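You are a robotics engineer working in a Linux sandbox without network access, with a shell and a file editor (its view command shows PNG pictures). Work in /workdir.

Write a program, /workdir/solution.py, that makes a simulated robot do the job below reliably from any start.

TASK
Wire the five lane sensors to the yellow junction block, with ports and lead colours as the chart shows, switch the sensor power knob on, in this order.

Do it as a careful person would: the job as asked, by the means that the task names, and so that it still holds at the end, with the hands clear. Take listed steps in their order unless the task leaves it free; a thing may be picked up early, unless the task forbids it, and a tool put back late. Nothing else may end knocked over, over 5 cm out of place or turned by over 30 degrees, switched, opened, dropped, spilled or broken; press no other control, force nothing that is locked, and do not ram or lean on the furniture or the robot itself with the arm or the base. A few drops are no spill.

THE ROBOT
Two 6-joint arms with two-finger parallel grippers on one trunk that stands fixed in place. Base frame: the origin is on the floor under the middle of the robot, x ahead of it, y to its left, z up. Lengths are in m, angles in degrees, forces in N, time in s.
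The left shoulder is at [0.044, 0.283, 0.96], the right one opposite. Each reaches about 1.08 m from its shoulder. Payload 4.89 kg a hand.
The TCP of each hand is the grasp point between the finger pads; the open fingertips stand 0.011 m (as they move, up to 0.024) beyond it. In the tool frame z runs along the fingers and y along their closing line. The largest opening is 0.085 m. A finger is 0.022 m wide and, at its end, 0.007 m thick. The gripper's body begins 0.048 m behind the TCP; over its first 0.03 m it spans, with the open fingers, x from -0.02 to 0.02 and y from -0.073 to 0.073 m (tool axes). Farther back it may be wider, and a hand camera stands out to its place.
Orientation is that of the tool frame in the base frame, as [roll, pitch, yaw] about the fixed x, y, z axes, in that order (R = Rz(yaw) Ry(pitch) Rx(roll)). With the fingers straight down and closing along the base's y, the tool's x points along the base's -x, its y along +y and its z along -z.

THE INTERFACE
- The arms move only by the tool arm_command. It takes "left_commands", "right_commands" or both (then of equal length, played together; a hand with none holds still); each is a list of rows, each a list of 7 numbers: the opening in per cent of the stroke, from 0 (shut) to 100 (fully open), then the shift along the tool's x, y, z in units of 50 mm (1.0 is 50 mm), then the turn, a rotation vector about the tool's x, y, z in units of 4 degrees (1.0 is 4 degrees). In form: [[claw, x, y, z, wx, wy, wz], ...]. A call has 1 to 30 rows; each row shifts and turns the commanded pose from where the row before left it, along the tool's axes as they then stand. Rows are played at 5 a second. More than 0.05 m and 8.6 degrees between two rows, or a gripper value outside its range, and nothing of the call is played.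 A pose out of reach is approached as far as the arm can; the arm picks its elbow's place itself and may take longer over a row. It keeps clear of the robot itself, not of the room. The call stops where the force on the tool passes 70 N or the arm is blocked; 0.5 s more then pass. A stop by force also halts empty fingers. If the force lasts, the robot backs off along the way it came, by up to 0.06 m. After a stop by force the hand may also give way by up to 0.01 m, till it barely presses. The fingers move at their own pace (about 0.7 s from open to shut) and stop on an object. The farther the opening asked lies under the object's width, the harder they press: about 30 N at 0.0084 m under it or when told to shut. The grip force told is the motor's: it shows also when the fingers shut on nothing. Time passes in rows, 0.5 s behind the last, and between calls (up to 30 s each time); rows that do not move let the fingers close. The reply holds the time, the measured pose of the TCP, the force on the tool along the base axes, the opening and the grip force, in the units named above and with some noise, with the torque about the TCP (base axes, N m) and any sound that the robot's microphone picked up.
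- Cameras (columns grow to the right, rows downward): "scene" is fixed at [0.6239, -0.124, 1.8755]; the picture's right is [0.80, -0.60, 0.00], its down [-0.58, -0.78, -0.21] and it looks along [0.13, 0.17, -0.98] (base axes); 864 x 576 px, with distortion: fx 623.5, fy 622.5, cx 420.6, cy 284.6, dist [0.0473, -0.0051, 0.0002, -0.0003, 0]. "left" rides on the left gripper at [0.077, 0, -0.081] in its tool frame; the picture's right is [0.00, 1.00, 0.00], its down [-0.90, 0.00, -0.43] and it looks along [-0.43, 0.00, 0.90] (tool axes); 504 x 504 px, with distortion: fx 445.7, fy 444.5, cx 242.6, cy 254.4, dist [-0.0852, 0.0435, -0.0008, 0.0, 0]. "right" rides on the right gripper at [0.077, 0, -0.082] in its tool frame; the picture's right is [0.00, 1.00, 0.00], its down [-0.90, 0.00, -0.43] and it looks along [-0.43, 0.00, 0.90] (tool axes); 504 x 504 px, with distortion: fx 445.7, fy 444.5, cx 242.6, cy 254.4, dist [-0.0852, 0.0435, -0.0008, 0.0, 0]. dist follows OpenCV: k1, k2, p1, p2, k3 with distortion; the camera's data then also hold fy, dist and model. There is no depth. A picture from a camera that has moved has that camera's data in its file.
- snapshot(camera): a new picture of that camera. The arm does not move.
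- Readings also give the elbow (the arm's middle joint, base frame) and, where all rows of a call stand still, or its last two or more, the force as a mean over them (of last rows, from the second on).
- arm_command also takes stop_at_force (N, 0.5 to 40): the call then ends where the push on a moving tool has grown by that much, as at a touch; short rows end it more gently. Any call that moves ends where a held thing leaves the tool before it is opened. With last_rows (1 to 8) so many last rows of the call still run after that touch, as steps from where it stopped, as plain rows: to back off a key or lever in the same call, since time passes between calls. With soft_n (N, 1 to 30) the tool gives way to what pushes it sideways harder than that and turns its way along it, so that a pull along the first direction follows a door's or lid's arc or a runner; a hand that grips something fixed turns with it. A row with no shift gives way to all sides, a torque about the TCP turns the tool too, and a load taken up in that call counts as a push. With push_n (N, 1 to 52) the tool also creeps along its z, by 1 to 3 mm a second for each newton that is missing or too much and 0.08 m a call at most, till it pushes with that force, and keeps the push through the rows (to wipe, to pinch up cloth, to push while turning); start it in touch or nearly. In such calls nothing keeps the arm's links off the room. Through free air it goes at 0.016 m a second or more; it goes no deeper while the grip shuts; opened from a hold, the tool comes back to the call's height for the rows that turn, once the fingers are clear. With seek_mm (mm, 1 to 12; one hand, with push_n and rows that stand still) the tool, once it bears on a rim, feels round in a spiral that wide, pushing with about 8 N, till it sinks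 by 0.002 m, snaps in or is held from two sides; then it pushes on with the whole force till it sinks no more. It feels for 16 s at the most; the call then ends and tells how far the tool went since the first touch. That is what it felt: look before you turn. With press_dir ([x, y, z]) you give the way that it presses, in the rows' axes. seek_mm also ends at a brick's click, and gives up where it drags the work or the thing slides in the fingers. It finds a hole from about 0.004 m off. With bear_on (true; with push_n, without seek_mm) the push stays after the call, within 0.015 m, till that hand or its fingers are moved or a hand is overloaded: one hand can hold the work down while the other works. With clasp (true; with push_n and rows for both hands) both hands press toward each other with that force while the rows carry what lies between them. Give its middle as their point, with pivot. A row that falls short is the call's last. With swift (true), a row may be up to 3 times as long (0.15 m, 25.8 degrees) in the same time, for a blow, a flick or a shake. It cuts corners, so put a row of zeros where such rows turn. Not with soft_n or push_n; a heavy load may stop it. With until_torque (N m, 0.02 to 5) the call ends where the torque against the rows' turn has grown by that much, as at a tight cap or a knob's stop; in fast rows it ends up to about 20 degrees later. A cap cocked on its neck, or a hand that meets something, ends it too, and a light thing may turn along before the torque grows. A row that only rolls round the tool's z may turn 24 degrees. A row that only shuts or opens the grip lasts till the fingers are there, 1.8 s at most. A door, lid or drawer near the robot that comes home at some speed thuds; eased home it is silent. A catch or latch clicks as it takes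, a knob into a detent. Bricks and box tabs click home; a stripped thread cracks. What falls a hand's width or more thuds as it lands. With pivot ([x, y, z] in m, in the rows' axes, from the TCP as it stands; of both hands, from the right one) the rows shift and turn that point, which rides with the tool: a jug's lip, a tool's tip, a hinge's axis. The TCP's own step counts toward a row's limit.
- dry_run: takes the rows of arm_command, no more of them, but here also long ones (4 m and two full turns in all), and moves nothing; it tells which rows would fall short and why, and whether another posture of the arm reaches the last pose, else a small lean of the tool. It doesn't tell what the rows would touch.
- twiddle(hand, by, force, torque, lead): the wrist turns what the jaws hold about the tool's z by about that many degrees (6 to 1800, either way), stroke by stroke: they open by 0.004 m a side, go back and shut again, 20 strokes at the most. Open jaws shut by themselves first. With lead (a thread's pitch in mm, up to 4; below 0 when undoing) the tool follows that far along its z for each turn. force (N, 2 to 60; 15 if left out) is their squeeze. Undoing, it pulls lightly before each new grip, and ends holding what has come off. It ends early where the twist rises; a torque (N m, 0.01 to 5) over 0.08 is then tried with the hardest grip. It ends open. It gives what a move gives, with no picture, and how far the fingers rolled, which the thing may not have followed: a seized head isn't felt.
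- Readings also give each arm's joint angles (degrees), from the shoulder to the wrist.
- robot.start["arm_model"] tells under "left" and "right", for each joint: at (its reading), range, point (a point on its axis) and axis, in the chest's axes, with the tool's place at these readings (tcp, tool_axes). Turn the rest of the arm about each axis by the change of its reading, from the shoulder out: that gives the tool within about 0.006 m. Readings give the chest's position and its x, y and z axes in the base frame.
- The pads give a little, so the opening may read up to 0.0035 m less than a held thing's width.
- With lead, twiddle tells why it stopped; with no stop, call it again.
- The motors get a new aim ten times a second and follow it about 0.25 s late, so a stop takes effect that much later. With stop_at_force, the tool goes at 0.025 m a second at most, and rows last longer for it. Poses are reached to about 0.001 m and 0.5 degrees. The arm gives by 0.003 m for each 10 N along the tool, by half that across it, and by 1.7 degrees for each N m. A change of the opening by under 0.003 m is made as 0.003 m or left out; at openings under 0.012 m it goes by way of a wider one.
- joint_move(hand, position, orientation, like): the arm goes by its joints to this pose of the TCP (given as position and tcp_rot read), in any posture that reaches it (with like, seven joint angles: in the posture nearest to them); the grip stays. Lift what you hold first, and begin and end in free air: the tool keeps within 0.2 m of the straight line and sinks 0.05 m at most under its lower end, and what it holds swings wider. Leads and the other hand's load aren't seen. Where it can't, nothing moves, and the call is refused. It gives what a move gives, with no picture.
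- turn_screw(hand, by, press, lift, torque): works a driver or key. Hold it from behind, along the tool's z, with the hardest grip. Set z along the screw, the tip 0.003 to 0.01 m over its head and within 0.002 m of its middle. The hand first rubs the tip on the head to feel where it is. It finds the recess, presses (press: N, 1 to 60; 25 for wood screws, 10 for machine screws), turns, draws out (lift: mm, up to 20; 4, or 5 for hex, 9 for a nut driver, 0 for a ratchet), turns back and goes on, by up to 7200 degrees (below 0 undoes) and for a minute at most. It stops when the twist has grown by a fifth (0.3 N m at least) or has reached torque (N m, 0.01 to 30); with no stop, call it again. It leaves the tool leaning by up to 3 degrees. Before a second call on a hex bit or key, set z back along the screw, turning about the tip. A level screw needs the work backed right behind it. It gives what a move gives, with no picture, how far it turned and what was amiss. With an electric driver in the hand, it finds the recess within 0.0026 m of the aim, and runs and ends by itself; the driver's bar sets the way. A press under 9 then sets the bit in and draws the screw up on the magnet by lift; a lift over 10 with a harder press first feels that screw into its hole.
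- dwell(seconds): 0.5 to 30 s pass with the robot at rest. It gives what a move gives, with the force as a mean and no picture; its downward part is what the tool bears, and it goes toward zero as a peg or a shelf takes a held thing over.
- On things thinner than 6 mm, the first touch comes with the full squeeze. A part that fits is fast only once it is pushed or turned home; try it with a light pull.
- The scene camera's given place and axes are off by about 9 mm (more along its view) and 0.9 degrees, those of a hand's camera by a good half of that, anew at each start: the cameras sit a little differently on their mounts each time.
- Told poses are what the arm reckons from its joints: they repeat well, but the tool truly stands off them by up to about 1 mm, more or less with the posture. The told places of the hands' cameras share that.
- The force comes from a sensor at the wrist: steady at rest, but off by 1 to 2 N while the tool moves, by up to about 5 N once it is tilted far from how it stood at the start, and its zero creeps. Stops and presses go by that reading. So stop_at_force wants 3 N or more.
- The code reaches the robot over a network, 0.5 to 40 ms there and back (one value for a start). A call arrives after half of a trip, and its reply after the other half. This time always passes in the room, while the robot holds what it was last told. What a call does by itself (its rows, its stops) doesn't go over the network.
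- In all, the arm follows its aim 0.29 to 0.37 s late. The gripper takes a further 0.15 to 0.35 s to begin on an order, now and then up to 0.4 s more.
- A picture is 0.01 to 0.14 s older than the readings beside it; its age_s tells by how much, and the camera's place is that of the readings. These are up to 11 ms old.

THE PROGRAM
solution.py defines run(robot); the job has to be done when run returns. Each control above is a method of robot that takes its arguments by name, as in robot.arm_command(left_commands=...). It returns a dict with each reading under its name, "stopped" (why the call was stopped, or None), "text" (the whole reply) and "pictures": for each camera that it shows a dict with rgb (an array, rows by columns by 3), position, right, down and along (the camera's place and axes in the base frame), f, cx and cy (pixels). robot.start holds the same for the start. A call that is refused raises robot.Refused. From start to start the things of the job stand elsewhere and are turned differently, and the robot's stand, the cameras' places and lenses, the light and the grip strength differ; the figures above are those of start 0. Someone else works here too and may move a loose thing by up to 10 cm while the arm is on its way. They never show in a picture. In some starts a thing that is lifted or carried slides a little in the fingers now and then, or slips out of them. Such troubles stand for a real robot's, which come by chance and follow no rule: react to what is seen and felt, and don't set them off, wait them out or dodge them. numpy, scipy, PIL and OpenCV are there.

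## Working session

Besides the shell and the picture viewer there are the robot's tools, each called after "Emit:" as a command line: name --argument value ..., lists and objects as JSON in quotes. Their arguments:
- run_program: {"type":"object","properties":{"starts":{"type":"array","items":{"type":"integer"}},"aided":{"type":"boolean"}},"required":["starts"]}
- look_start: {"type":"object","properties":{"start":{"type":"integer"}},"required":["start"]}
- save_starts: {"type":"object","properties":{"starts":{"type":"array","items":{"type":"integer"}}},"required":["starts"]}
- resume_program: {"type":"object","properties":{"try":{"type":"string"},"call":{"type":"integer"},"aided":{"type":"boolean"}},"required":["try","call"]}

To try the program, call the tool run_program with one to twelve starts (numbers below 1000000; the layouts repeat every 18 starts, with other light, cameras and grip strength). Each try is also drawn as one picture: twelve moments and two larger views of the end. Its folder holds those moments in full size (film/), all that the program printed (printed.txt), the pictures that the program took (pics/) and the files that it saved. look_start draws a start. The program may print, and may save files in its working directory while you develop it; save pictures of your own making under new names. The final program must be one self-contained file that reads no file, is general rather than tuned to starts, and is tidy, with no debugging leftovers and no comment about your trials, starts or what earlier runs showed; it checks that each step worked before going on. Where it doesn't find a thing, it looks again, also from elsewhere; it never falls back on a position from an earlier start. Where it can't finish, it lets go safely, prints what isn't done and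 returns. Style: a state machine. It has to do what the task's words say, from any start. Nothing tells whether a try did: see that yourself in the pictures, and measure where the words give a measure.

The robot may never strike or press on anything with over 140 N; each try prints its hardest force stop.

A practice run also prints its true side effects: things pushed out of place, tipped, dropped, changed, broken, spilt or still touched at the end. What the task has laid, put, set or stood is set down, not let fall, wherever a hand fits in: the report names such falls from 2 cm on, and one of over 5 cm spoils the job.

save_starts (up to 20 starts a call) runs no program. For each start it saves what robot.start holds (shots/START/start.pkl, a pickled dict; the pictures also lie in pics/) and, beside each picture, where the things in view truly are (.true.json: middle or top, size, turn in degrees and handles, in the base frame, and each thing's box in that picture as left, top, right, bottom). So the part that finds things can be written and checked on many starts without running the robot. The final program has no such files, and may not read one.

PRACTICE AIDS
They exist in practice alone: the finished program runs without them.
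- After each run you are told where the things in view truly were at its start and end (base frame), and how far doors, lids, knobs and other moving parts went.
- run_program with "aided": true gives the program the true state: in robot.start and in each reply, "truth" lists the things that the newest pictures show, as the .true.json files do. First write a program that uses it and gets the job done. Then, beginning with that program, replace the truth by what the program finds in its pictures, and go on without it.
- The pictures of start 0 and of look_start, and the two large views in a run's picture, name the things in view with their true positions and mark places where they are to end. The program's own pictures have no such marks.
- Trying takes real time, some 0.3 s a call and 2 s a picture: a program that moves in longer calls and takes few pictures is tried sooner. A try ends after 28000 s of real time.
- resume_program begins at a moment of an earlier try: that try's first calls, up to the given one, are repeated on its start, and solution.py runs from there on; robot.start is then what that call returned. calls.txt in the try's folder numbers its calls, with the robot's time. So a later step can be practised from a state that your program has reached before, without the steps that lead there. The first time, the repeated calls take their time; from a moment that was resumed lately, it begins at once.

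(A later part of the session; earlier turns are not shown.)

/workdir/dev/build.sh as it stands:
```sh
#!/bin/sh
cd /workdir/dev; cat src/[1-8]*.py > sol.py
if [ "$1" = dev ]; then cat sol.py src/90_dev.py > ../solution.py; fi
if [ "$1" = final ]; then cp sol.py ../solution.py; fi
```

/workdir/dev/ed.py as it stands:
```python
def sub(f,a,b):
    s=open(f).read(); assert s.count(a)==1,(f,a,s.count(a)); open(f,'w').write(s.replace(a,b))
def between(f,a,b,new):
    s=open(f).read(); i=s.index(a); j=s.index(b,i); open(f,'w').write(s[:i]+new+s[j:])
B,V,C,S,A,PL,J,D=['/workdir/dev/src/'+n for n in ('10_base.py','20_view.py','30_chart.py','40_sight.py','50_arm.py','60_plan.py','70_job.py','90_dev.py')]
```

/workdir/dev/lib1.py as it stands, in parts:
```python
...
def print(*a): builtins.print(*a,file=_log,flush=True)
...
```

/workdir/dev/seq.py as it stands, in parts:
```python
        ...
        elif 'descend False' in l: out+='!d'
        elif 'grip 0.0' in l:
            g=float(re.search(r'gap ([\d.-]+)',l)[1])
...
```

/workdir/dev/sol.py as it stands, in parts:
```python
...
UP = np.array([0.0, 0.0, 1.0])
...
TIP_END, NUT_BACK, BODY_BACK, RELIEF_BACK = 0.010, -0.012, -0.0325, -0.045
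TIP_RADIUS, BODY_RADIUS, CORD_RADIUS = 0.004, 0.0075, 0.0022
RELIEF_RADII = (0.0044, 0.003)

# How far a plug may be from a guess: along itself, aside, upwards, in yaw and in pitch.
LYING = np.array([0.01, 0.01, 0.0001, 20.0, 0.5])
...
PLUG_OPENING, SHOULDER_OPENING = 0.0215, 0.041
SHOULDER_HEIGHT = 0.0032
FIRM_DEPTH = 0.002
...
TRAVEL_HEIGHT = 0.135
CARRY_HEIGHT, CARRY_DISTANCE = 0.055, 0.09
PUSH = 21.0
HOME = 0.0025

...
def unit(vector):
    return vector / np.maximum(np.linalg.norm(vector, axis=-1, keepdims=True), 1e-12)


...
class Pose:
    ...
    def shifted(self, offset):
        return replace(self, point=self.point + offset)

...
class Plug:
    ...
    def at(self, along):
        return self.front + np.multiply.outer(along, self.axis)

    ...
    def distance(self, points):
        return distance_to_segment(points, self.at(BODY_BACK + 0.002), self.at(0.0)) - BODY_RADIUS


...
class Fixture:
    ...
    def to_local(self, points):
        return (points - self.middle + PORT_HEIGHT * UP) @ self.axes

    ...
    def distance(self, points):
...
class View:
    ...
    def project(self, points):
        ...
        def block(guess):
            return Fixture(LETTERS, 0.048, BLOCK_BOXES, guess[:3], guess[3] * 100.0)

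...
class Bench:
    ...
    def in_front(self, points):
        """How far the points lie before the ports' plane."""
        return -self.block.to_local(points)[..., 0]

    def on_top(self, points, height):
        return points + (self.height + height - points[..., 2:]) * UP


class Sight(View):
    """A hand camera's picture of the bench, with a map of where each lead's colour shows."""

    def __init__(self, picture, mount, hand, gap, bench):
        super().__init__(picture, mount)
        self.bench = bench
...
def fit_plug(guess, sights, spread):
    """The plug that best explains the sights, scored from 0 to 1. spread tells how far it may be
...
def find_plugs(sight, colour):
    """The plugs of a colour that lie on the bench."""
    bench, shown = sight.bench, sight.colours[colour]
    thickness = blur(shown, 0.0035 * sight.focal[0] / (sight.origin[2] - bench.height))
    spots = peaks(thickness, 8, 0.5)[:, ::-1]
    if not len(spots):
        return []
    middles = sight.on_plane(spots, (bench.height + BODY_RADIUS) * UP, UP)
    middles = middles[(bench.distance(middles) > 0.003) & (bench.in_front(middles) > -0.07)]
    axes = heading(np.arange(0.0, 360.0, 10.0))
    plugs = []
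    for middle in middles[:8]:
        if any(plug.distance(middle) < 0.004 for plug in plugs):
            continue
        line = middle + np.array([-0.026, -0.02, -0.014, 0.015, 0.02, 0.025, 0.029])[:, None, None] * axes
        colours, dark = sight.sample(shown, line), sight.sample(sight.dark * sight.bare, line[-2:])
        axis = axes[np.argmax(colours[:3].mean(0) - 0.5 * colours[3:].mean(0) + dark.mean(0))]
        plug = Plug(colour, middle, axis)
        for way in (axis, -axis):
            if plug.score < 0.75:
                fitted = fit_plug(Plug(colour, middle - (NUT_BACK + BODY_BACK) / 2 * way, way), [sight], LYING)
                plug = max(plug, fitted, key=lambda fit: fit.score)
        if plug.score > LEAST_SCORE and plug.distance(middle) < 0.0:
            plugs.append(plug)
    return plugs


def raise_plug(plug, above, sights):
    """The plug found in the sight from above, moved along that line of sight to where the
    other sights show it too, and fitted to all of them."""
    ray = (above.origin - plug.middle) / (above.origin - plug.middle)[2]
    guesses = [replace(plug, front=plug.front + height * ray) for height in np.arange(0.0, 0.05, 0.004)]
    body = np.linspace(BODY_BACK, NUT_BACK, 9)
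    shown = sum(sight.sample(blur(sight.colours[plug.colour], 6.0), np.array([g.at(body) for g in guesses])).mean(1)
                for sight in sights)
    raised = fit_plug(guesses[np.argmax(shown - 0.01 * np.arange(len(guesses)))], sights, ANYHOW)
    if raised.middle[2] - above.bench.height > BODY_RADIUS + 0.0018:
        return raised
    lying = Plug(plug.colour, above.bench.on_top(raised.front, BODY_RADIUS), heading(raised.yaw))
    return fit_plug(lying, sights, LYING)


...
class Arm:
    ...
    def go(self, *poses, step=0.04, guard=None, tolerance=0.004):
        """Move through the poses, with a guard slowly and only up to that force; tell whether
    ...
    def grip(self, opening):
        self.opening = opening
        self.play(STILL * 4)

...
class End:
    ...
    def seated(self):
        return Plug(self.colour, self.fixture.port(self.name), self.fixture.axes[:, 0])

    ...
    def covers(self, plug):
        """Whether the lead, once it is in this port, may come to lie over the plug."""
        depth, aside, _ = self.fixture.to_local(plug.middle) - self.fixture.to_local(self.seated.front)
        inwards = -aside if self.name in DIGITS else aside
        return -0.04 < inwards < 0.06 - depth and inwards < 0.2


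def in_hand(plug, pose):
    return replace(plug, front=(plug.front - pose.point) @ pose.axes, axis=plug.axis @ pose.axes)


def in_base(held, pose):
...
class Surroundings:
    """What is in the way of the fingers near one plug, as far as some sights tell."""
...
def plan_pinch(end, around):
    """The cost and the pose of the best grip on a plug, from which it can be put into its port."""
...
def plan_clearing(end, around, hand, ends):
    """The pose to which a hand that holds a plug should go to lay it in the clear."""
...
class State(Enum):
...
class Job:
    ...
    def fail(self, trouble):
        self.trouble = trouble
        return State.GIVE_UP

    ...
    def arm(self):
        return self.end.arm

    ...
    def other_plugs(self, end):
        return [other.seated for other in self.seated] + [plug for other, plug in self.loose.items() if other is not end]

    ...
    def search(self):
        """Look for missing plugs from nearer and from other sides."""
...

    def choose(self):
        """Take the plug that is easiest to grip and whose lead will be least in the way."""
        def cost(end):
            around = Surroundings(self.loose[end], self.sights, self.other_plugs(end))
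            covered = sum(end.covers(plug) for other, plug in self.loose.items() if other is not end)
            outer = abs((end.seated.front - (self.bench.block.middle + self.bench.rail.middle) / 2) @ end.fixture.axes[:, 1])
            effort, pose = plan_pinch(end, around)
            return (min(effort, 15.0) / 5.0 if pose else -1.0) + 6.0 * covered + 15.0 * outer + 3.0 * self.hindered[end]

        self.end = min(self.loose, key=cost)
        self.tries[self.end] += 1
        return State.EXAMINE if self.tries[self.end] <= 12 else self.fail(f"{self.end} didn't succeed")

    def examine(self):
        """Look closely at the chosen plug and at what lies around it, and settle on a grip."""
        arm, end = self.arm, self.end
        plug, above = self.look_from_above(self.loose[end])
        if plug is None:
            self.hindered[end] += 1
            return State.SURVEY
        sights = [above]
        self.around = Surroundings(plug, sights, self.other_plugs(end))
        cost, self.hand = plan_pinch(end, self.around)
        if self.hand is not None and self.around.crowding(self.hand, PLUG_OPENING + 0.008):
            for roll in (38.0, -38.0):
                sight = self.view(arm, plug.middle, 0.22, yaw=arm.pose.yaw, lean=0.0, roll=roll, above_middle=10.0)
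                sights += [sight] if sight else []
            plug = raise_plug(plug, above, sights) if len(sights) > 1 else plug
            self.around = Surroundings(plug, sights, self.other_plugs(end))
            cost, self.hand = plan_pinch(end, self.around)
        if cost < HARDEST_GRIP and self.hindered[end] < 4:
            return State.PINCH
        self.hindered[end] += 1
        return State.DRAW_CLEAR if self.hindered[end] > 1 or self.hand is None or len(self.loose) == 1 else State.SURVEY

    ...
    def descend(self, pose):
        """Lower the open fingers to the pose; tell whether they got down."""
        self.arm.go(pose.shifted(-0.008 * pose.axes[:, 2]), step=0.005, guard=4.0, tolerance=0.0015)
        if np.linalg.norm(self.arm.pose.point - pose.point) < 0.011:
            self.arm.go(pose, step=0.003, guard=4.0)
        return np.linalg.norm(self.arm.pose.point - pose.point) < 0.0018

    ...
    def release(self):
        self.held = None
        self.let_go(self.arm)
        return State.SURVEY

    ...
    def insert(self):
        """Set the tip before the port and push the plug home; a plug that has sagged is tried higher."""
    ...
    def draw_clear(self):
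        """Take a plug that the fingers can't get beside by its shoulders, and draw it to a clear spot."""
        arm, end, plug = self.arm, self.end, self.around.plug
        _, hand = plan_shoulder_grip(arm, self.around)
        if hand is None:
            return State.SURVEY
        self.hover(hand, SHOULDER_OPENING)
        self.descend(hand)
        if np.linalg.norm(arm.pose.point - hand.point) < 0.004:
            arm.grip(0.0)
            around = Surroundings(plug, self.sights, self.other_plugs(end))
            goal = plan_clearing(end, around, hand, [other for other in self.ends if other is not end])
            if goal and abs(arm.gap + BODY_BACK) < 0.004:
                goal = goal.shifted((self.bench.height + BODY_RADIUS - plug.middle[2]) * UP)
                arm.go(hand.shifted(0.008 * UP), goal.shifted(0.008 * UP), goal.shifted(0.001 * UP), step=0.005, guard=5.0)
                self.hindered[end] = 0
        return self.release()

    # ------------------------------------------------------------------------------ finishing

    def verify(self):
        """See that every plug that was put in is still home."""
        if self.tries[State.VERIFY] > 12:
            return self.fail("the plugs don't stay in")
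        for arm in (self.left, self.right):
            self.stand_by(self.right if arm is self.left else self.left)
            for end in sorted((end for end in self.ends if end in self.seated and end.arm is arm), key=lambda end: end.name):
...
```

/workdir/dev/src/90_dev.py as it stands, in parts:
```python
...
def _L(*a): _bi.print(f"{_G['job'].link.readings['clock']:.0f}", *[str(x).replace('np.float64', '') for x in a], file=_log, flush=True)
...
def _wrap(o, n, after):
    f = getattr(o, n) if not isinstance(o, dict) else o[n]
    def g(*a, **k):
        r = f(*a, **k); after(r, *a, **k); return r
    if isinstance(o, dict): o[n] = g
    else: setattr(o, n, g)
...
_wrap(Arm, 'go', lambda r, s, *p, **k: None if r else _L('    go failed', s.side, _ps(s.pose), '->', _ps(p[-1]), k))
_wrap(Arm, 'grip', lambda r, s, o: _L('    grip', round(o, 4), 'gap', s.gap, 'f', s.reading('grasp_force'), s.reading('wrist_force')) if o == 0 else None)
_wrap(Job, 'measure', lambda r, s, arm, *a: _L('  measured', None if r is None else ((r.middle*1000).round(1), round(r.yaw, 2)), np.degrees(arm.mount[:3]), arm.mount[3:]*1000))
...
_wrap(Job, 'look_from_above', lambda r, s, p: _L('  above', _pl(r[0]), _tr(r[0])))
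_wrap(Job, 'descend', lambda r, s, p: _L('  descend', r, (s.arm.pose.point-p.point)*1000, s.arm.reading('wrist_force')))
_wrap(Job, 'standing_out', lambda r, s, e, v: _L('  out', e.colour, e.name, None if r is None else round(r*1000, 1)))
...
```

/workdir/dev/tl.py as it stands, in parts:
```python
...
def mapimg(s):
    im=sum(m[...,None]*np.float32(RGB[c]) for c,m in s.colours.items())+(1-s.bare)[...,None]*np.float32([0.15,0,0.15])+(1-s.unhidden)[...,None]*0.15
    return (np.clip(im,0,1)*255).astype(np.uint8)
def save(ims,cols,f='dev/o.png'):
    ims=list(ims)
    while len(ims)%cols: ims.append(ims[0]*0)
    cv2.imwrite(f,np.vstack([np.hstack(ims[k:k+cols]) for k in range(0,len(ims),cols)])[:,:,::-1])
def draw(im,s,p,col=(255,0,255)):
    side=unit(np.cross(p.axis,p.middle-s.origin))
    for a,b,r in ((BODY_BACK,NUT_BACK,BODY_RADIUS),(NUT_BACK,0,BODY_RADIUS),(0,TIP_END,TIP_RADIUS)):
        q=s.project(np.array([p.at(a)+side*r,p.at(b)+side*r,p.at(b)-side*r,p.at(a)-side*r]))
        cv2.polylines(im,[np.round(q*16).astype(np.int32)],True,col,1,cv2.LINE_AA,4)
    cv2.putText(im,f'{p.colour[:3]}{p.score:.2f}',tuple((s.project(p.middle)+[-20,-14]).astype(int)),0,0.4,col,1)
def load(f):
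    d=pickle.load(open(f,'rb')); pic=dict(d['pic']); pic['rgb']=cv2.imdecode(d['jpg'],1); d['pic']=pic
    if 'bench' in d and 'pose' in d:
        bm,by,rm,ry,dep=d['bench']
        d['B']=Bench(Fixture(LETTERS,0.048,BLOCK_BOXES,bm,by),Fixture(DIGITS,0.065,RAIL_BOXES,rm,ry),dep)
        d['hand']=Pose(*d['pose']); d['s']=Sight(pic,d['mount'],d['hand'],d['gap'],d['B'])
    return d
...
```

View /workdir/dev/o.png

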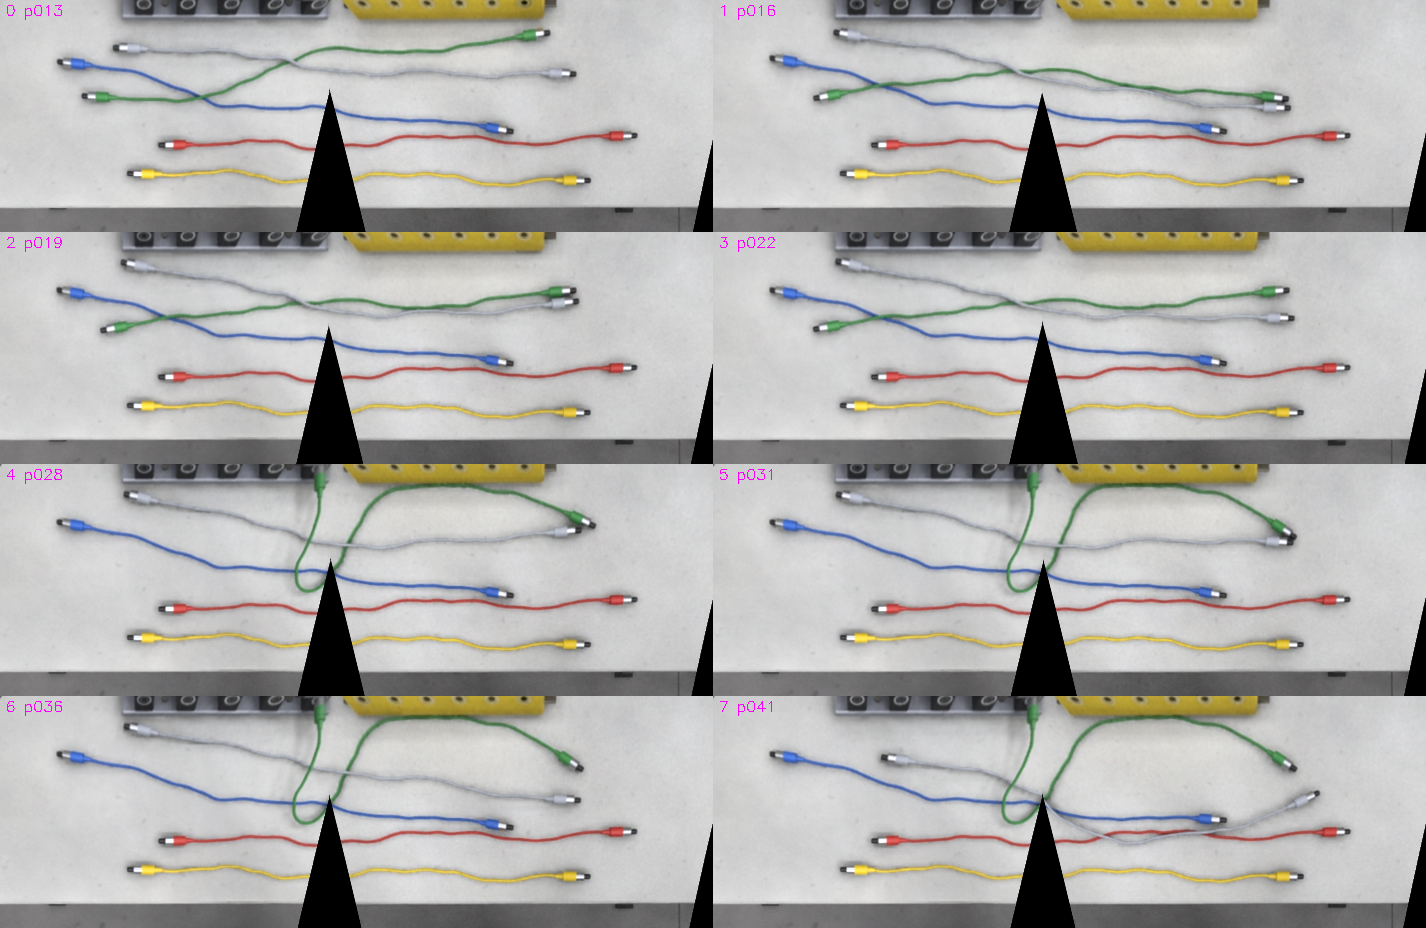

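```bash
cd /workdir && cat > dev/ih.py <<'E'
import sys,re,glob,numpy as np
rows=[]
for d in sorted(sum((glob.glob(f'runs/{p}_*') for p in sys.argv[1:]),[])):
    L=open(d+'/log.txt').read().split('\n')
    for i,l in enumerate(L):
        if 'hold gap' in l:
            m=re.search(r'along ([-\d.]+) depth ([-\d.]+).*lean (-?\d+) err \[(.*?)\] \[(.*?)\]',l)
            if not m: continue
            e=np.array(m[4].split(),float); t=m[5]
            seq='';xs=[]
            for k in L[i+2:]:
                if '==' in k: break
                mm=re.search(r'! \w+ ([\d.]+) (seek|rock)? *\(\[ *([-\d.]+) +([-\d.]+) +([-\d.]+) *\] y\S+ l\S+ r(\S+)\)',k)
                if mm: seq+=(mm[2] or 'p')[0]+('*' if 'snap' in k else ''); xs.append((float(mm[3]),float(mm[5]),mm[6]))
            if xs: rows.append((d[5:],L[i+1].split()[4],m[1],m[2],m[3],e,t,seq,xs))
ok=[r for r in rows if r[7]=='pp*p']
print(len(rows),len(ok),'ok err mean',np.mean([r[5] for r in ok],0).round(1),np.std([r[5] for r in ok],0).round(1),'tilts',sorted(set(r[6] for r in ok)))
print('first->last',np.percentile([r[8][-1][0]-r[8][0][0] for r in ok],[0,10,50,90,100]).round(1))
for r in rows:
    if r[7]!='pp*p' or abs(r[5]).max()>2.2: print(*r[:8],'roll',r[8][0][2],'dx',round(r[8][-1][0]-r[8][0][0],1),'dz',round(r[8][-1][1]-r[8][0][1],1))
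E
python dev/ih.py 011 012
```

```text
179 159 ok err mean [-0.7  0.1 -0. ] [1.  0.4 0.6] tilts ['89', '90', '91', '92', '93']
first->last [6.3 7.4 8.  8.5 9.4]
011_start19 2 -18.8 4.4 8 [0.4 0.2 0.8] 90 ppr*p roll -0 dx 12.4 dz -0.6
011_start20 5 -20.0 4.8 8 [-3.6 -0.1  0.5] 97 pspr*p roll 0 dx 7.2 dz 2.0
011_start20 C -19.9 5.6 8 [-0.  -0.2 -0.9] 91 psp*p roll -0 dx 10.7 dz -1.8
011_start20 3 -20.8 2.6 0 [-3.7  0.2 -1. ] 90 psp*p roll -0 dx 8.3 dz 0.5
011_start20 4 -20.1 3.2 8 [-4.3  0.1 -1.6] 90 psp*p roll 0 dx 7.6 dz 0.9
011_start20 1 -16.4 3.7 16 [-3.8 -0.4 -1. ] 90 psp*p roll 0 dx 6.2 dz 0.5
011_start20 2 -19.9 5.2 8 [-4.3  0.4 -0.9] 92 psp*p roll 0 dx 7.4 dz 0.7
011_start21 5 -19.7 4.9 8 [-2.6 -0.   0.7] 90 pp*p roll -0 dx 6.7 dz -0.1
011_start21 C -20.2 4.9 8 [ 0.6 -0.8  0.5] 90 psp*p roll 0 dx 10.8 dz -2.3
011_start21 2 -19.8 4.8 8 [-2.8 -0.3  0.1] 90 pp*p roll -0 dx 7.4 dz -0.1
011_start21 E -20.1 5.3 8 [ 1.   0.1 -0.1] 87 ppr*p roll -0 dx 10.5 dz -1.2
011_start22 C -19.4 5.1 8 [-1.8 -0.1  0.4] 99 psp*p roll 0 dx 11.0 dz -1.3
011_start22 E -19.9 5.5 8 [0.5 0.1 0. ] 92 psp*p roll -0 dx 10.8 dz -1.9
011_start23 3 -19.6 4.3 8 [-2.5 -0.5 -0.5] 91 pp*p roll 0 dx 7.7 dz 0.1
011_start35 2 -20.0 2.6 8 [-0.5 -0.2 -0.1] 86 ppr*p roll 0 dx 10.3 dz -1.4
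012_start13 A -19.3 5.2 8 [-0.4  0.  -1.2] 98 pprsrp roll 8 dx 6.9 dz -9.2
012_start15 C -20.0 5.1 8 [-0.3 -0.2 -0.5] 90 psp*p roll 0 dx 10.2 dz 0.3
012_start15 F -19.4 4.9 8 [-0.4 -0.2 -0.8] 90 pspr*p roll 0 dx 12.4 dz 1.6
012_start19 1 -20.6 5.2 8 [ 0.6  0.6 -0.3] 90 psp*p roll -0 dx 11.8 dz -0.5
012_start19 F -19.6 5.7 8 [-2.3 -0.   0.2] 90 pp*p roll -0 dx 8.0 dz -0.2
012_start23 4 -19.6 5.6 8 [-2.3 -0.   0.6] 90 pp*p roll -0 dx 8.1 dz 0.2
012_start23 2 -20.0 5.1 8 [-2.1 -0.1 -0.2] 91 psp*p roll 0 dx 7.7 dz 0.0
012_start24 B -19.6 5.2 8 [ 0.6 -0.5 -0.5] 91 psp*p roll 0 dx 10.9 dz -2.3
012_start32 B -19.8 4.9 8 [-0.3 -0.5 -1.4] 87 ppr*p roll -0 dx 8.6 dz -0.3
012_start32 3 -19.3 5.0 8 [-2.5  0.8 -1.1] 91 pp*p roll -0 dx 6.4 dz 0.3
012_start32 2 -19.1 4.8 8 [-2.7  1.  -0.6] 90 pp*p roll 0 dx 6.4 dz 0.1
012_start32 F -19.9 4.9 8 [ 0.6  0.4 -0.6] 93 psp*p roll -0 dx 10.8 dz -2.0
012_start32 1 -19.0 4.5 8 [-2.6  0.6 -1.6] 90 pp*p roll 0 dx 6.6 dz 0.1
```

```bash
cd /workdir && cat dev/sg.py; python dev/sg.py 011; python dev/sg.py 012;  grep -v " pic " runs/012_start24/log.txt | grep -A7 "CARRY red 1" | cut -c1-250 | head -20
```

```text
import re,glob,sys
for f in sorted(f for p in sys.argv[1:] for f in glob.glob(f'runs/{p}_*/log.txt')):
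    L=open(f).read().split('\n')
    for i,l in enumerate(L):
        if 'shoulder plan' in l and 'None' not in l:
            a=[x for x in L[:i] if '  above <' in x or 'raised <' in x][-1]
            m=re.search(r'<(\w+) \[(.*?)\] y(-?\d+) p(-?\d+).*?(err .*)?$',a); h=re.search(r'\(\[(.*?)\] y(-?\d+) l(-?\d+) r(-?\d+)',l)
            nxt=L[i+1:i+8]; g=next((x for x in nxt if 'grip 0.0' in x),''); ds=next((x for x in nxt if 'descend' in x),'')
            ask=(int(h[2])-int(m[3]))%180-90
            print(f[5:16],m[1][:3],m[2],'y',m[3],m[5],'| askew',ask,'lean',h[3],'z',h[1].split()[-1],'|',ds.split('descend')[-1][:24],'|',g.split('gap')[-1])
011_start19 gre  842.4 -118.8  747.8 y -91 err [-0.6  0.2  0.8] | askew 0 lean 0 z 751. |  True [0.7 0.  0.3] [-0. |  0.032 f 31.5 [-0.8, -0.4, -0.5]
011_start20 yel  630.5 -114.7  746.6 y -96 err [ 1.5  0.3 -1.4] | askew -10 lean 30 z 747.8 |  True [-0.2 -0.3  0.4] [ |  0.0324 f 41.2 [-1.0, 1.8, 6.3]
011_start22 gre 850.9 -76.5 747.7 y -64 err [-0.1 -0.5  0.7] | askew -10 lean 18 z 750.7 |  True [ 0.   0.4 -0. ] [ |  0.0 f 19.9 [-2.2, 0.7, 4.9]
011_start22 gre  847.8 -106.1  747.7 y -80 err [-1.2 -1.1 -0.3] | askew 0 lean 0 z 750.9 |  True [-0.6  0.9  0. ] [ |  0.032 f 29.8 [0.6, -0.2, 0.7]
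011_start23 gre  862.6 -228.4  747.4 y -85 err [0.6 0.6 0.4] | askew 0 lean 24 z 749.1 |  True [-0.1 -0.5  0.2] [ |  0.0315 f 42.8 [0.5, 0.1, 1.2]
011_start23 gre  862.6 -216.8  747.4 y -84 err [0.6 1.2 0.4] | askew 0 lean 24 z 749.1 |  True [-0.2  0.9 -0.5] [ |  0.0321 f 43.2 [0.4, 0.7, 1.1]
011_start32 gre 844.5 371.2 747.7 y 58 err [-0.5  0.2 -0.3] | askew 10 lean 12 z 750.2 |  True [-0.9 -0.2 -0.6] [ |  0.0 f 18.3 [-0.6, -2.4, 5.7]
011_start32 red 845.3 -96.3 747.7 y -74 err [ 0.3 -0.3 -0.3] | askew 0 lean 12 z 750.8 |  True [ 0.4 -0.2 -0.4] [ |  0.032 f 34.1 [0.0, 0.4, 3.6]
011_start32 gre 778.3 526.8 747.7 y 97 err [-0.7  0.8  0.7] | askew -10 lean 0 z 750.9 |  True [-0.6  0.3  1. ] [ |  0.0 f 24.3 [-0.6, -0.8, 4.0]
011_start32 gre 853.3 404.9 747.7 y 60 err [-0.7 -0.1 -0.3] | askew 10 lean 24 z 749.4 |  True [ 0.2 -0.   0.5] [ |  0.0 f 23.9 [-1.1, -3.0, 5.1]
011_start32 gre 778.4 534.2 747.7 y 101 err [-0.6  0.2  0.7] | askew -10 lean 0 z 750.9 |  True [-0.1  0.4  0.5] [ |  0.0 f 24.1 [0.1, 0.6, 3.9]
011_start32 gre 855.  419.4 747.7 y 65 err [-0.   0.4 -0.3] | askew 10 lean 18 z 749.8 |  True [ 0.4 -0.3 -0.5] [ |  0.0 f 23.8 [-0.5, -3.3, 6.2]
011_start32 gre 778.2 537.8 747.7 y 102 err [-0.8 -0.2  0.7] | askew -10 lean 0 z 750.9 |  True [ 0.2 -0.   0.8] [ |  0.0 f 23.7 [-0.8, 1.3, 3.4]
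011_start32 gre 856.8 431.8 747.7 y 69 err [-0.2 -0.2 -0.3] | askew 10 lean 18 z 749.8 |  True [ 0.3 -0.7 -0.6] [ |  0.0 f 23.9 [-1.4, -3.6, 6.6]
011_start32 red 761.5 542.4 747.7 y 100 err [-0.5 -0.6  0.7] | askew 0 lean 6 z 750.6 |  True [ 0.2 -0.5 -0.4] [ |  0.032 f 33.5 [0.6, -0.9, -0.2]
011_start32 gre 853.4 458.9 747.7 y 61 err [-0.6 -0.1  0.7] | askew 10 lean 18 z 750.7 |  True [-0.8  0.5  1.5] [ |  0.0197 f 33.7 [-2.0, 7.5, 0.4]
011_start32 gre 853.4 473.  747.7 y 64 err [-0.6 -0.   0.7] | askew 10 lean 0 z 750.9 |  True [0.4 0.2 0.1] [0.1 |  0.0201 f 33.8 [-4.8, 0.9, 4.3]
011_start32 gre 852.6 475.  747.7 y 66 err [-1.4 -0.   0.7] | askew 10 lean 30 z 749. |  True [0.7 0.6 0.7] [1.6 |  0.0143 f 34.2 [-7.1, -13.0, 3.0]
011_start35 gre  840.6 -205.1  748.1 y -81 err [-0.4 -1.1  1.1] | askew 0 lean 0 z 751.3 |  True [ 0.  -0.4 -0. ] [ |  0.032 f 25.5 [-0.7, -0.4, 1.1]
012_start13 gre  841.1 -156.5  747.5 y -82 err [-0.9  0.5  0.5] | askew 0 lean 0 z 750.7 |  True [-0.4  0.2  0.3] [ |  0.0317 f 34.6 [0.3, -0.1, 0.4]
012_start13 gre  726.  -200.3  747.4 y -92 err [-1.  -0.3  0.4] | askew 0 lean 6 z 750.3 |  True [-0.5  0.6 -0.6] [ |  0.032 f 34.4 [-0.6, 0.9, 0.1]
012_start13 gre  783.4 -202.9  747.4 y -83 err [-1.6  0.1 -0.6] | askew 0 lean 6 z 750.6 |  True [ 0.2 -0.   0.2] [ |  0.0317 f 34.8 [0.1, 0.9, 0.6]
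012_start13 gre  808.4 -230.5  747.5 y -116 err [-0.6  0.5 -0.5] | askew 0 lean 0 z 750.7 |  True [0.8 0.5 0.1] [0.2 |  0.032 f 34.3 [0.2, 0.1, 0.6]
012_start19 gre  842.2 -118.7  747.2 y -91 err [-0.8  0.3  0.2] | askew 0 lean 0 z 750.4 |  True [ 0.4 -0.   0.5] [ |  0.032 f 31.3 [-0.8, -0.4, -0.5]
012_start23 gre  863.2 -228.4  747.6 y -86 err [1.2 0.6 0.6] | askew 0 lean 24 z 749.3 |  True [-0.1 -0.6  1.1] [ |  0.0 f 32.8 [-1.1, -1.6, 4.1]
012_start23 gre  863.1 -217.6  747.6 y -85 err [1.1 0.4 0.6] | askew 0 lean 24 z 749.3 |  False [-0.3  0.3  2. ]  |  0.0 f 25.2 [-0.3, -0.7, 3.8]
012_start23 gre  861.5 -285.4  747.6 y -89 err [ 0.5  0.6 -0.4] | askew 0 lean 12 z 750.1 |  True [-0.2 -0.6  0.6] [ |  0.0 f 32.7 [-1.0, -1.9, 5.6]
012_start23 gre  862.2 -275.2  747.6 y -88 err [0.2 0.8 0.6] | askew 0 lean 36 z 748.4 |  False [-19.5  -1.3  25. | 
012_start23 gre  862.3 -275.6  747.6 y -88 err [0.3 0.4 0.6] | askew 0 lean 36 z 748.4 |  False [-19.8  -0.7  25. | 
012_start23 gre  862.1 -275.8  747.6 y -88 err [0.1 0.2 0.6] | askew 0 lean 36 z 748.4 |  False [-18.9  -1.1  25. | 
012_start23 gre  862.  -275.1  747.6 y -88 err [-0.   0.9  0.6] | askew 0 lean 36 z 748.4 |  False [-19.2  -1.1  25. | 
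012_start23 gre  862.2 -275.4  747.6 y -88 err [0.2 0.6 0.6] | askew 0 lean 42 z 747.9 |  False [-19.2  -1.7  22. | 
012_start23 gre  862.2 -275.5  747.6 y -88 err [0.2 0.5 0.6] | askew 0 lean 36 z 748.4 |  False [-19.3  -1.1  25. | 
012_start23 gre  862.  -275.6  747.6 y -87 err [0.  0.4 0.6] | askew 0 lean 36 z 748.4 |  False [-19.2  -0.6  25. | 
012_start23 gre  862.  -275.3  747.6 y -87 err [-0.   0.7  0.6] | askew 0 lean 36 z 748.4 |  False [-19.2  -0.8  25. | 
012_start28 red 760.5 611.2 748.3 y 81 err [-0.5 -0.8  0.3] | askew 0 lean 0 z 751.5 |  True [-0.1  0.2  0.4] [ |  0.0 f 21.6 [-0.5, 0.7, 6.1]
012_start28 gre 733.9 602.8 748.3 y 77 err [-1.1 -0.2  0.3] | askew 0 lean 0 z 751.5 |  True [ 0.2 -0.1  0.3] [ |  0.0317 f 32.0 [0.0, 0.0, 0.0]
012_start32 gre 845.  371.9 747.  y 58 err [-1.  -0.1 -1. ] | askew 0 lean 24 z 748.7 |  True [ 0.1  0.6 -0.5] [ |  0.032 f 34.1 [1.5, -1.3, 0.4]
012_start32 red 843.6 -97.1 747.  y -79 err [ 0.6 -0.1 -1. ] | askew 0 lean 6 z 750.1 |  True [-0.4 -0.1  0.1] [ |  0.032 f 34.0 [0.1, -0.1, 1.9]
512 == CARRY red 1 h0 call 242
514     ! left   ([593.9 406.  770.9] y60 l8 r-0) F [-0.4, 0.4, -0.9] gap 0.0 None stopped in row 7 (left hand): the held thing left the tool; the commanded pose is now the measured one
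514     go failed left ([593.9 406.  770.9] y60 l8 r-0) -> ([781.1 414.4 790.1] y0 l8 r0) {'step': 0.005, 'guard': 6.0}
518 == SURVEY  call 245
521   loose depth 0.292 ['1:red [590 405] y62 s0.84']  []
521 == CHOOSE  call 248
521 == EXAMINE red 1 h0 call 248
527   above <red [591.  408.9 747.9] y63 p0 s0.89> err [-1.  -1.1 -0.1]
--
537 == CARRY red 1 h0 call 256
550   hold gap 0.0148 along -19.6 depth 4.0 y 0.0 lean 8 err [-0.5  0.2 -0.9] [93]
550 == INSERT red 1 h0 call 259
555     ! left 8.0  ([840.8 414.5 774. ] y0 l8 r0) F [-3.2, -0.3, -3.3] gap 0.0148 None 
557     ! left 21.0  ([849.8 414.7 774. ] y0 l8 r0) F [-9.8, 0.9, -1.7] gap 0.0148 snap 
558     ! left 2.0  ([849.9 414.7 773.9] y0 l8 r0) F [-3.8, 1.4, -2.9] gap 0.0148 None 
562 == INSPECT red 1 h0 call 265
564   out red 1 -0.1
```

```bash
cd /workdir && cat > dev/t8.py <<'E'
from tl import *
ims=[]
for f in ['012_start23/p015*','011_start23/p015*','011_start23/p018*']:
  for g in sorted(glob.glob('runs/'+f))[:1]:
    d=load(g); s=d['s']; T=[t for t in d['truth'] if t['name']=='grey plug' and t['centre'][1]<0]
    ps=find_plugs(s,'grey'); print(g,T,[(p.at(-.0175).round(4),round(p.yaw,1),round(p.score,2)) for p in ps], d['B'].block.middle, d['B'].block.yaw)
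    c=s.project(np.array(T[0]['centre'])).astype(int)
    a=s.rgb.copy(); b=mapimg(s)
    for p in ps: draw(b,s,p)
    for im in (a,b): ims.append(cv2.resize(cv2.getRectSubPix(im,(200,100),(float(c[0]),float(c[1]))),None,fx=3.5,fy=3.5,interpolation=cv2.INTER_CUBIC))
save(ims,2)
E
ls runs/012_start23 runs/011_start23 | grep -E "p01[4-9]"; python dev/t8.py
```

```text
p014_survey_right.pkl
p015_examine_right.pkl
p016_survey_left.pkl
p017_survey_right.pkl
p018_examine_right.pkl
p019_survey_left.pkl
p014_survey_right.pkl
p015_examine_right.pkl
p016_survey_left.pkl
p017_survey_right.pkl
p018_examine_left.pkl
p019_pinch_left.pkl
runs/012_start23/p015_examine_right.pkl [{'name': 'grey plug', 'centre': [0.862, -0.229, 0.747], 'size': [0.015, 0.015, 0.055], 'yaw': 178.0, 'tilt': 90, 'foot_top_z': [0.74, 0.755]}] [(array([ 0.8632, -0.2284,  0.7476]), -85.5, np.float64(0.6))] [ 0.8698977  -0.12373453  0.78091839] 0.16520737085699155
runs/011_start23/p015_examine_right.pkl [{'name': 'grey plug', 'centre': [0.862, -0.229, 0.747], 'size': [0.015, 0.015, 0.055], 'yaw': 178.0, 'tilt': 90, 'foot_top_z': [0.74, 0.755]}] [(array([ 0.8626, -0.2284,  0.7474]), -85.4, np.float64(0.57))] [ 0.86976493 -0.12384366  0.78062496] 0.13050899631876764
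runs/011_start23/p018_examine_right.pkl [{'name': 'grey plug', 'centre': [0.862, -0.218, 0.747], 'size': [0.015, 0.015, 0.055], 'yaw': -178.0, 'tilt': 90, 'foot_top_z': [0.739, 0.756]}] [(array([ 0.8626, -0.2168,  0.7474]), -84.2, np.float64(0.6))] [ 0.86976493 -0.12384366  0.78062496] 0.13050899631876764
```

View /workdir/dev/o.png

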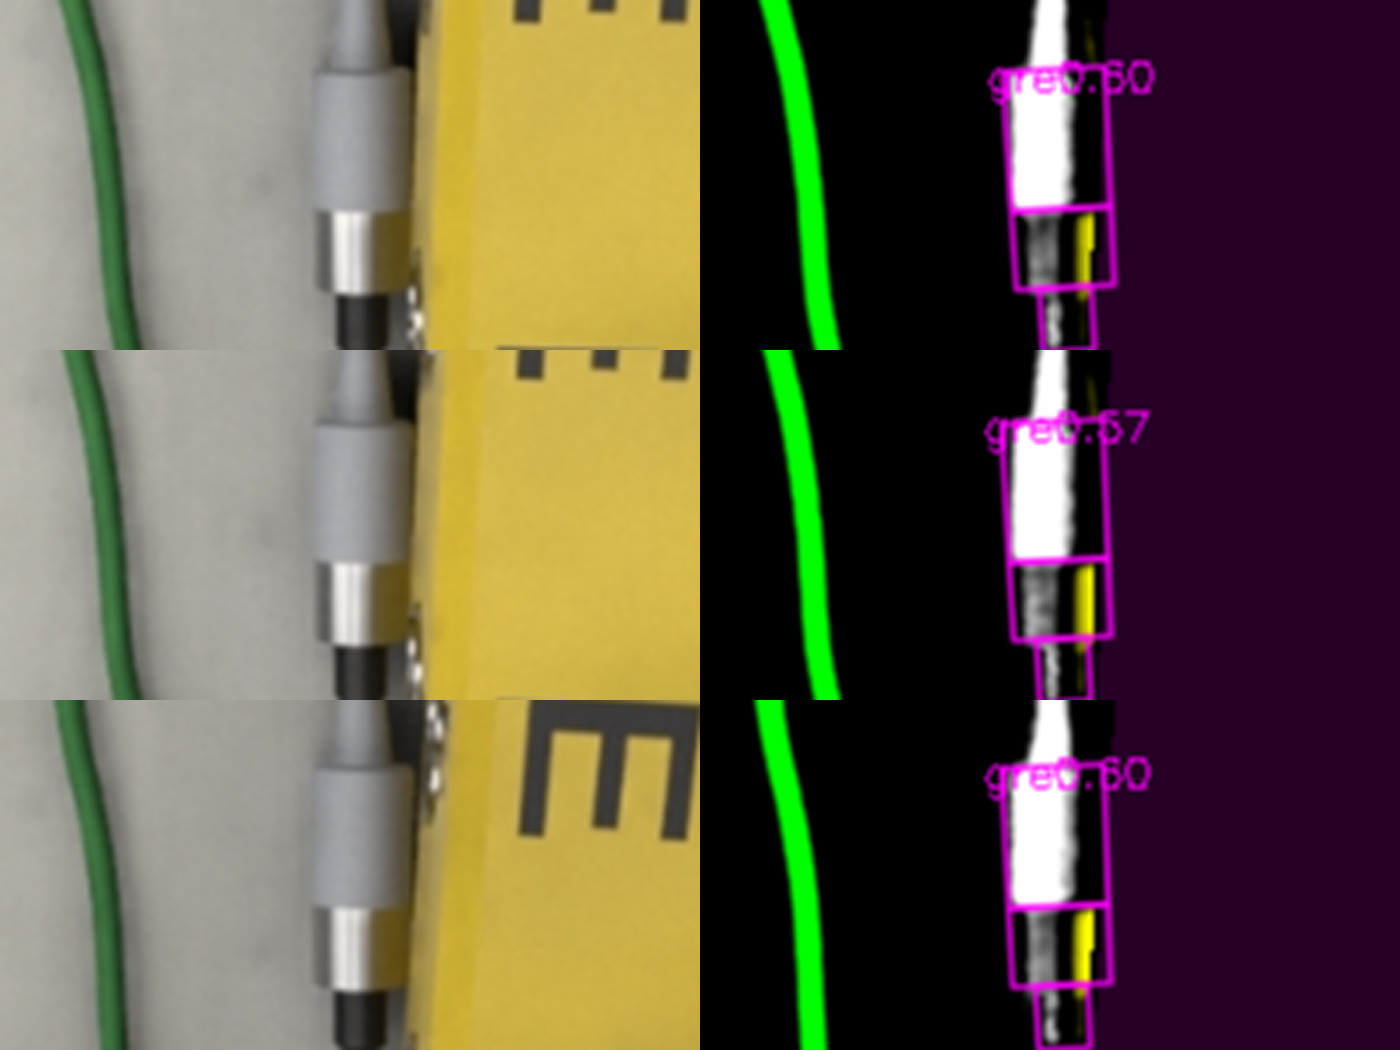

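```bash
cd /workdir && python - <<'E'
import sys; sys.path.insert(0,'dev')
from ed import *
sub(S,'''    def on_top(self, points, height):
        return points + (self.height + height - points[..., 2:]) * UP
''','''    def on_top(self, points, height):
        return points + (self.height + height - points[..., 2:]) * UP

    def outside(self, plug):
        """The loose plug, moved out of a fixture that it seems to reach into."""
        ends = plug.at(np.array([BODY_BACK, 0.0]))
        back, front = ends + np.outer(np.maximum(BODY_RADIUS - self.distance(ends), 0.0), self.outwards)
        return replace(plug, front=front, axis=unit(front - back))
''')
sub(S,"            plugs.append(plug)\n    return plugs","            plugs.append(bench.outside(plug))\n    return plugs")
sub(S,"    return fit_plug(lying, sights, LYING)","    return above.bench.outside(fit_plug(lying, sights, LYING))")
sub(B,"SHOULDER_HEIGHT = 0.0032","SHOULDER_HEIGHT = 0.0015")
sub(B,"RELIEF_RADII = (0.0044, 0.003)\n","RELIEF_RADII = (0.0044, 0.003)\nLEAD_LENGTH = 0.66\n")
between(J,"        self.descend(hand)\n        if np.linalg.norm(arm.pose.point - hand.point) < 0.004:","    # ------------------------------------------------------------------------------ finishing",'''        self.descend(hand)
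        if np.linalg.norm(arm.pose.point - hand.point) < 0.006:
            arm.grip(-BODY_BACK - 0.006)
            hand = arm.pose
            around = Surroundings(plug, self.sights, self.other_plugs(end))
            goal = plan_clearing(end, around, hand, [other for other in self.ends if other is not end])
            if goal and abs(arm.gap + BODY_BACK) < 0.003:
                goal = goal.shifted((self.bench.height + BODY_RADIUS - plug.middle[2]) * UP)
                lift = DRAW_HEIGHT * UP
                if arm.go(hand.shifted(lift), goal.shifted(lift), goal.shifted(0.002 * UP), step=0.005, guard=5.0):
                    self.hindered[end] = 0
        return self.release()

''')
sub(B,"CARRY_HEIGHT, CARRY_DISTANCE = 0.055, 0.09\n","CARRY_HEIGHT, CARRY_DISTANCE = 0.055, 0.09\nDRAW_HEIGHT = 0.019\n")
between(J,"    def choose(self):","    def examine(self):",'''    def spills(self, end):
        """Whether the lead may be pushed over the bench's edge unless its other end goes in first."""
        other = next(other for other in self.ends if other.colour == end.colour and other is not end)
        if other not in self.loose:
            return False
        room, other_room = end.room(self.loose[other], self.bench), other.room(self.loose[end], self.bench)
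        depth = np.mean([self.bench.in_front(self.loose[either].middle) for either in (end, other)])
        return depth > self.bench.depth / 2 and room < min(LEAD_LENGTH + 0.03, other_room - 0.04)

    def choose(self):
        """Take the plug that is easiest to grip and whose lead will be least in the way. The ports are
        filled from between the fixtures outwards, so that the leads don't wind round each other."""
        middle = (self.bench.block.middle + self.bench.rail.middle) / 2
        outer = {end: np.linalg.norm(end.seated.front - middle) for end in self.loose}

        def cost(end):
            effort, pose = plan_pinch(end, Surroundings(self.loose[end], self.sights, self.other_plugs(end)))
            covered = sum(end.covers(plug) for other, plug in self.loose.items() if other is not end)
            passed = sum(other.arm is end.arm and outer[other] < outer[end] for other in self.loose)
            if pose is None:
                return 15.0 * outer[end] + 1.5 * self.hindered[end] - 4.0
            return (15.0 * outer[end] + 2.0 * passed + 6.0 * covered + 5.0 * self.spills(end)
                    + min(effort, 15.0) / 5.0 + 3.0 * self.hindered[end])

        self.end = min(self.loose, key=cost)
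        self.tries[self.end] += 1
        return State.EXAMINE if self.tries[self.end] <= 12 else self.fail(f"{self.end} didn't succeed")

''')
sub(PL,'''        return -0.04 < inwards < 0.06 - depth and inwards < 0.2
''','''        return -0.04 < inwards < 0.06 - depth and inwards < 0.2

    def room(self, plug, bench):
        """The longest lead that lies on the bench from this port to a plug, by way of the edge."""
        depth, aside, _ = self.fixture.to_local(plug.at(RELIEF_BACK)) - self.fixture.to_local(self.seated.front)
        return bench.depth - 0.075 + np.hypot(aside, bench.depth + depth)
''')
sub(D,"if o == 0 else None","if o == 0 or abs(o-0.0265)<1e-6 else None")
sub(D,"_wrap(Job, 'descend'","_wrap(Job, 'spills', lambda r, s, e: _L('    spills', e.name) if r else None)\n_wrap(Job, 'descend'")
E
sed -i "s/elif 'grip 0.0' in l:/elif 'grip 0.0' in l and ' gap' in l:/" dev/seq.py
sh dev/build.sh; python dev/t8.py | cut -c170-; sh dev/build.sh dev
```

```text
0.74, 0.755]}] [(array([ 0.8624, -0.2283,  0.7476]), -88.8, np.float64(0.6))] [ 0.8698977  -0.12373453  0.78091839] 0.16520737085699155
0.74, 0.755]}] [(array([ 0.8619, -0.2283,  0.7474]), -87.9, np.float64(0.57))] [ 0.86976493 -0.12384366  0.78062496] 0.13050899631876764
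[0.739, 0.756]}] [(array([ 0.8617, -0.2167,  0.7474]), -87.4, np.float64(0.6))] [ 0.86976493 -0.12384366  0.78062496] 0.13050899631876764
```

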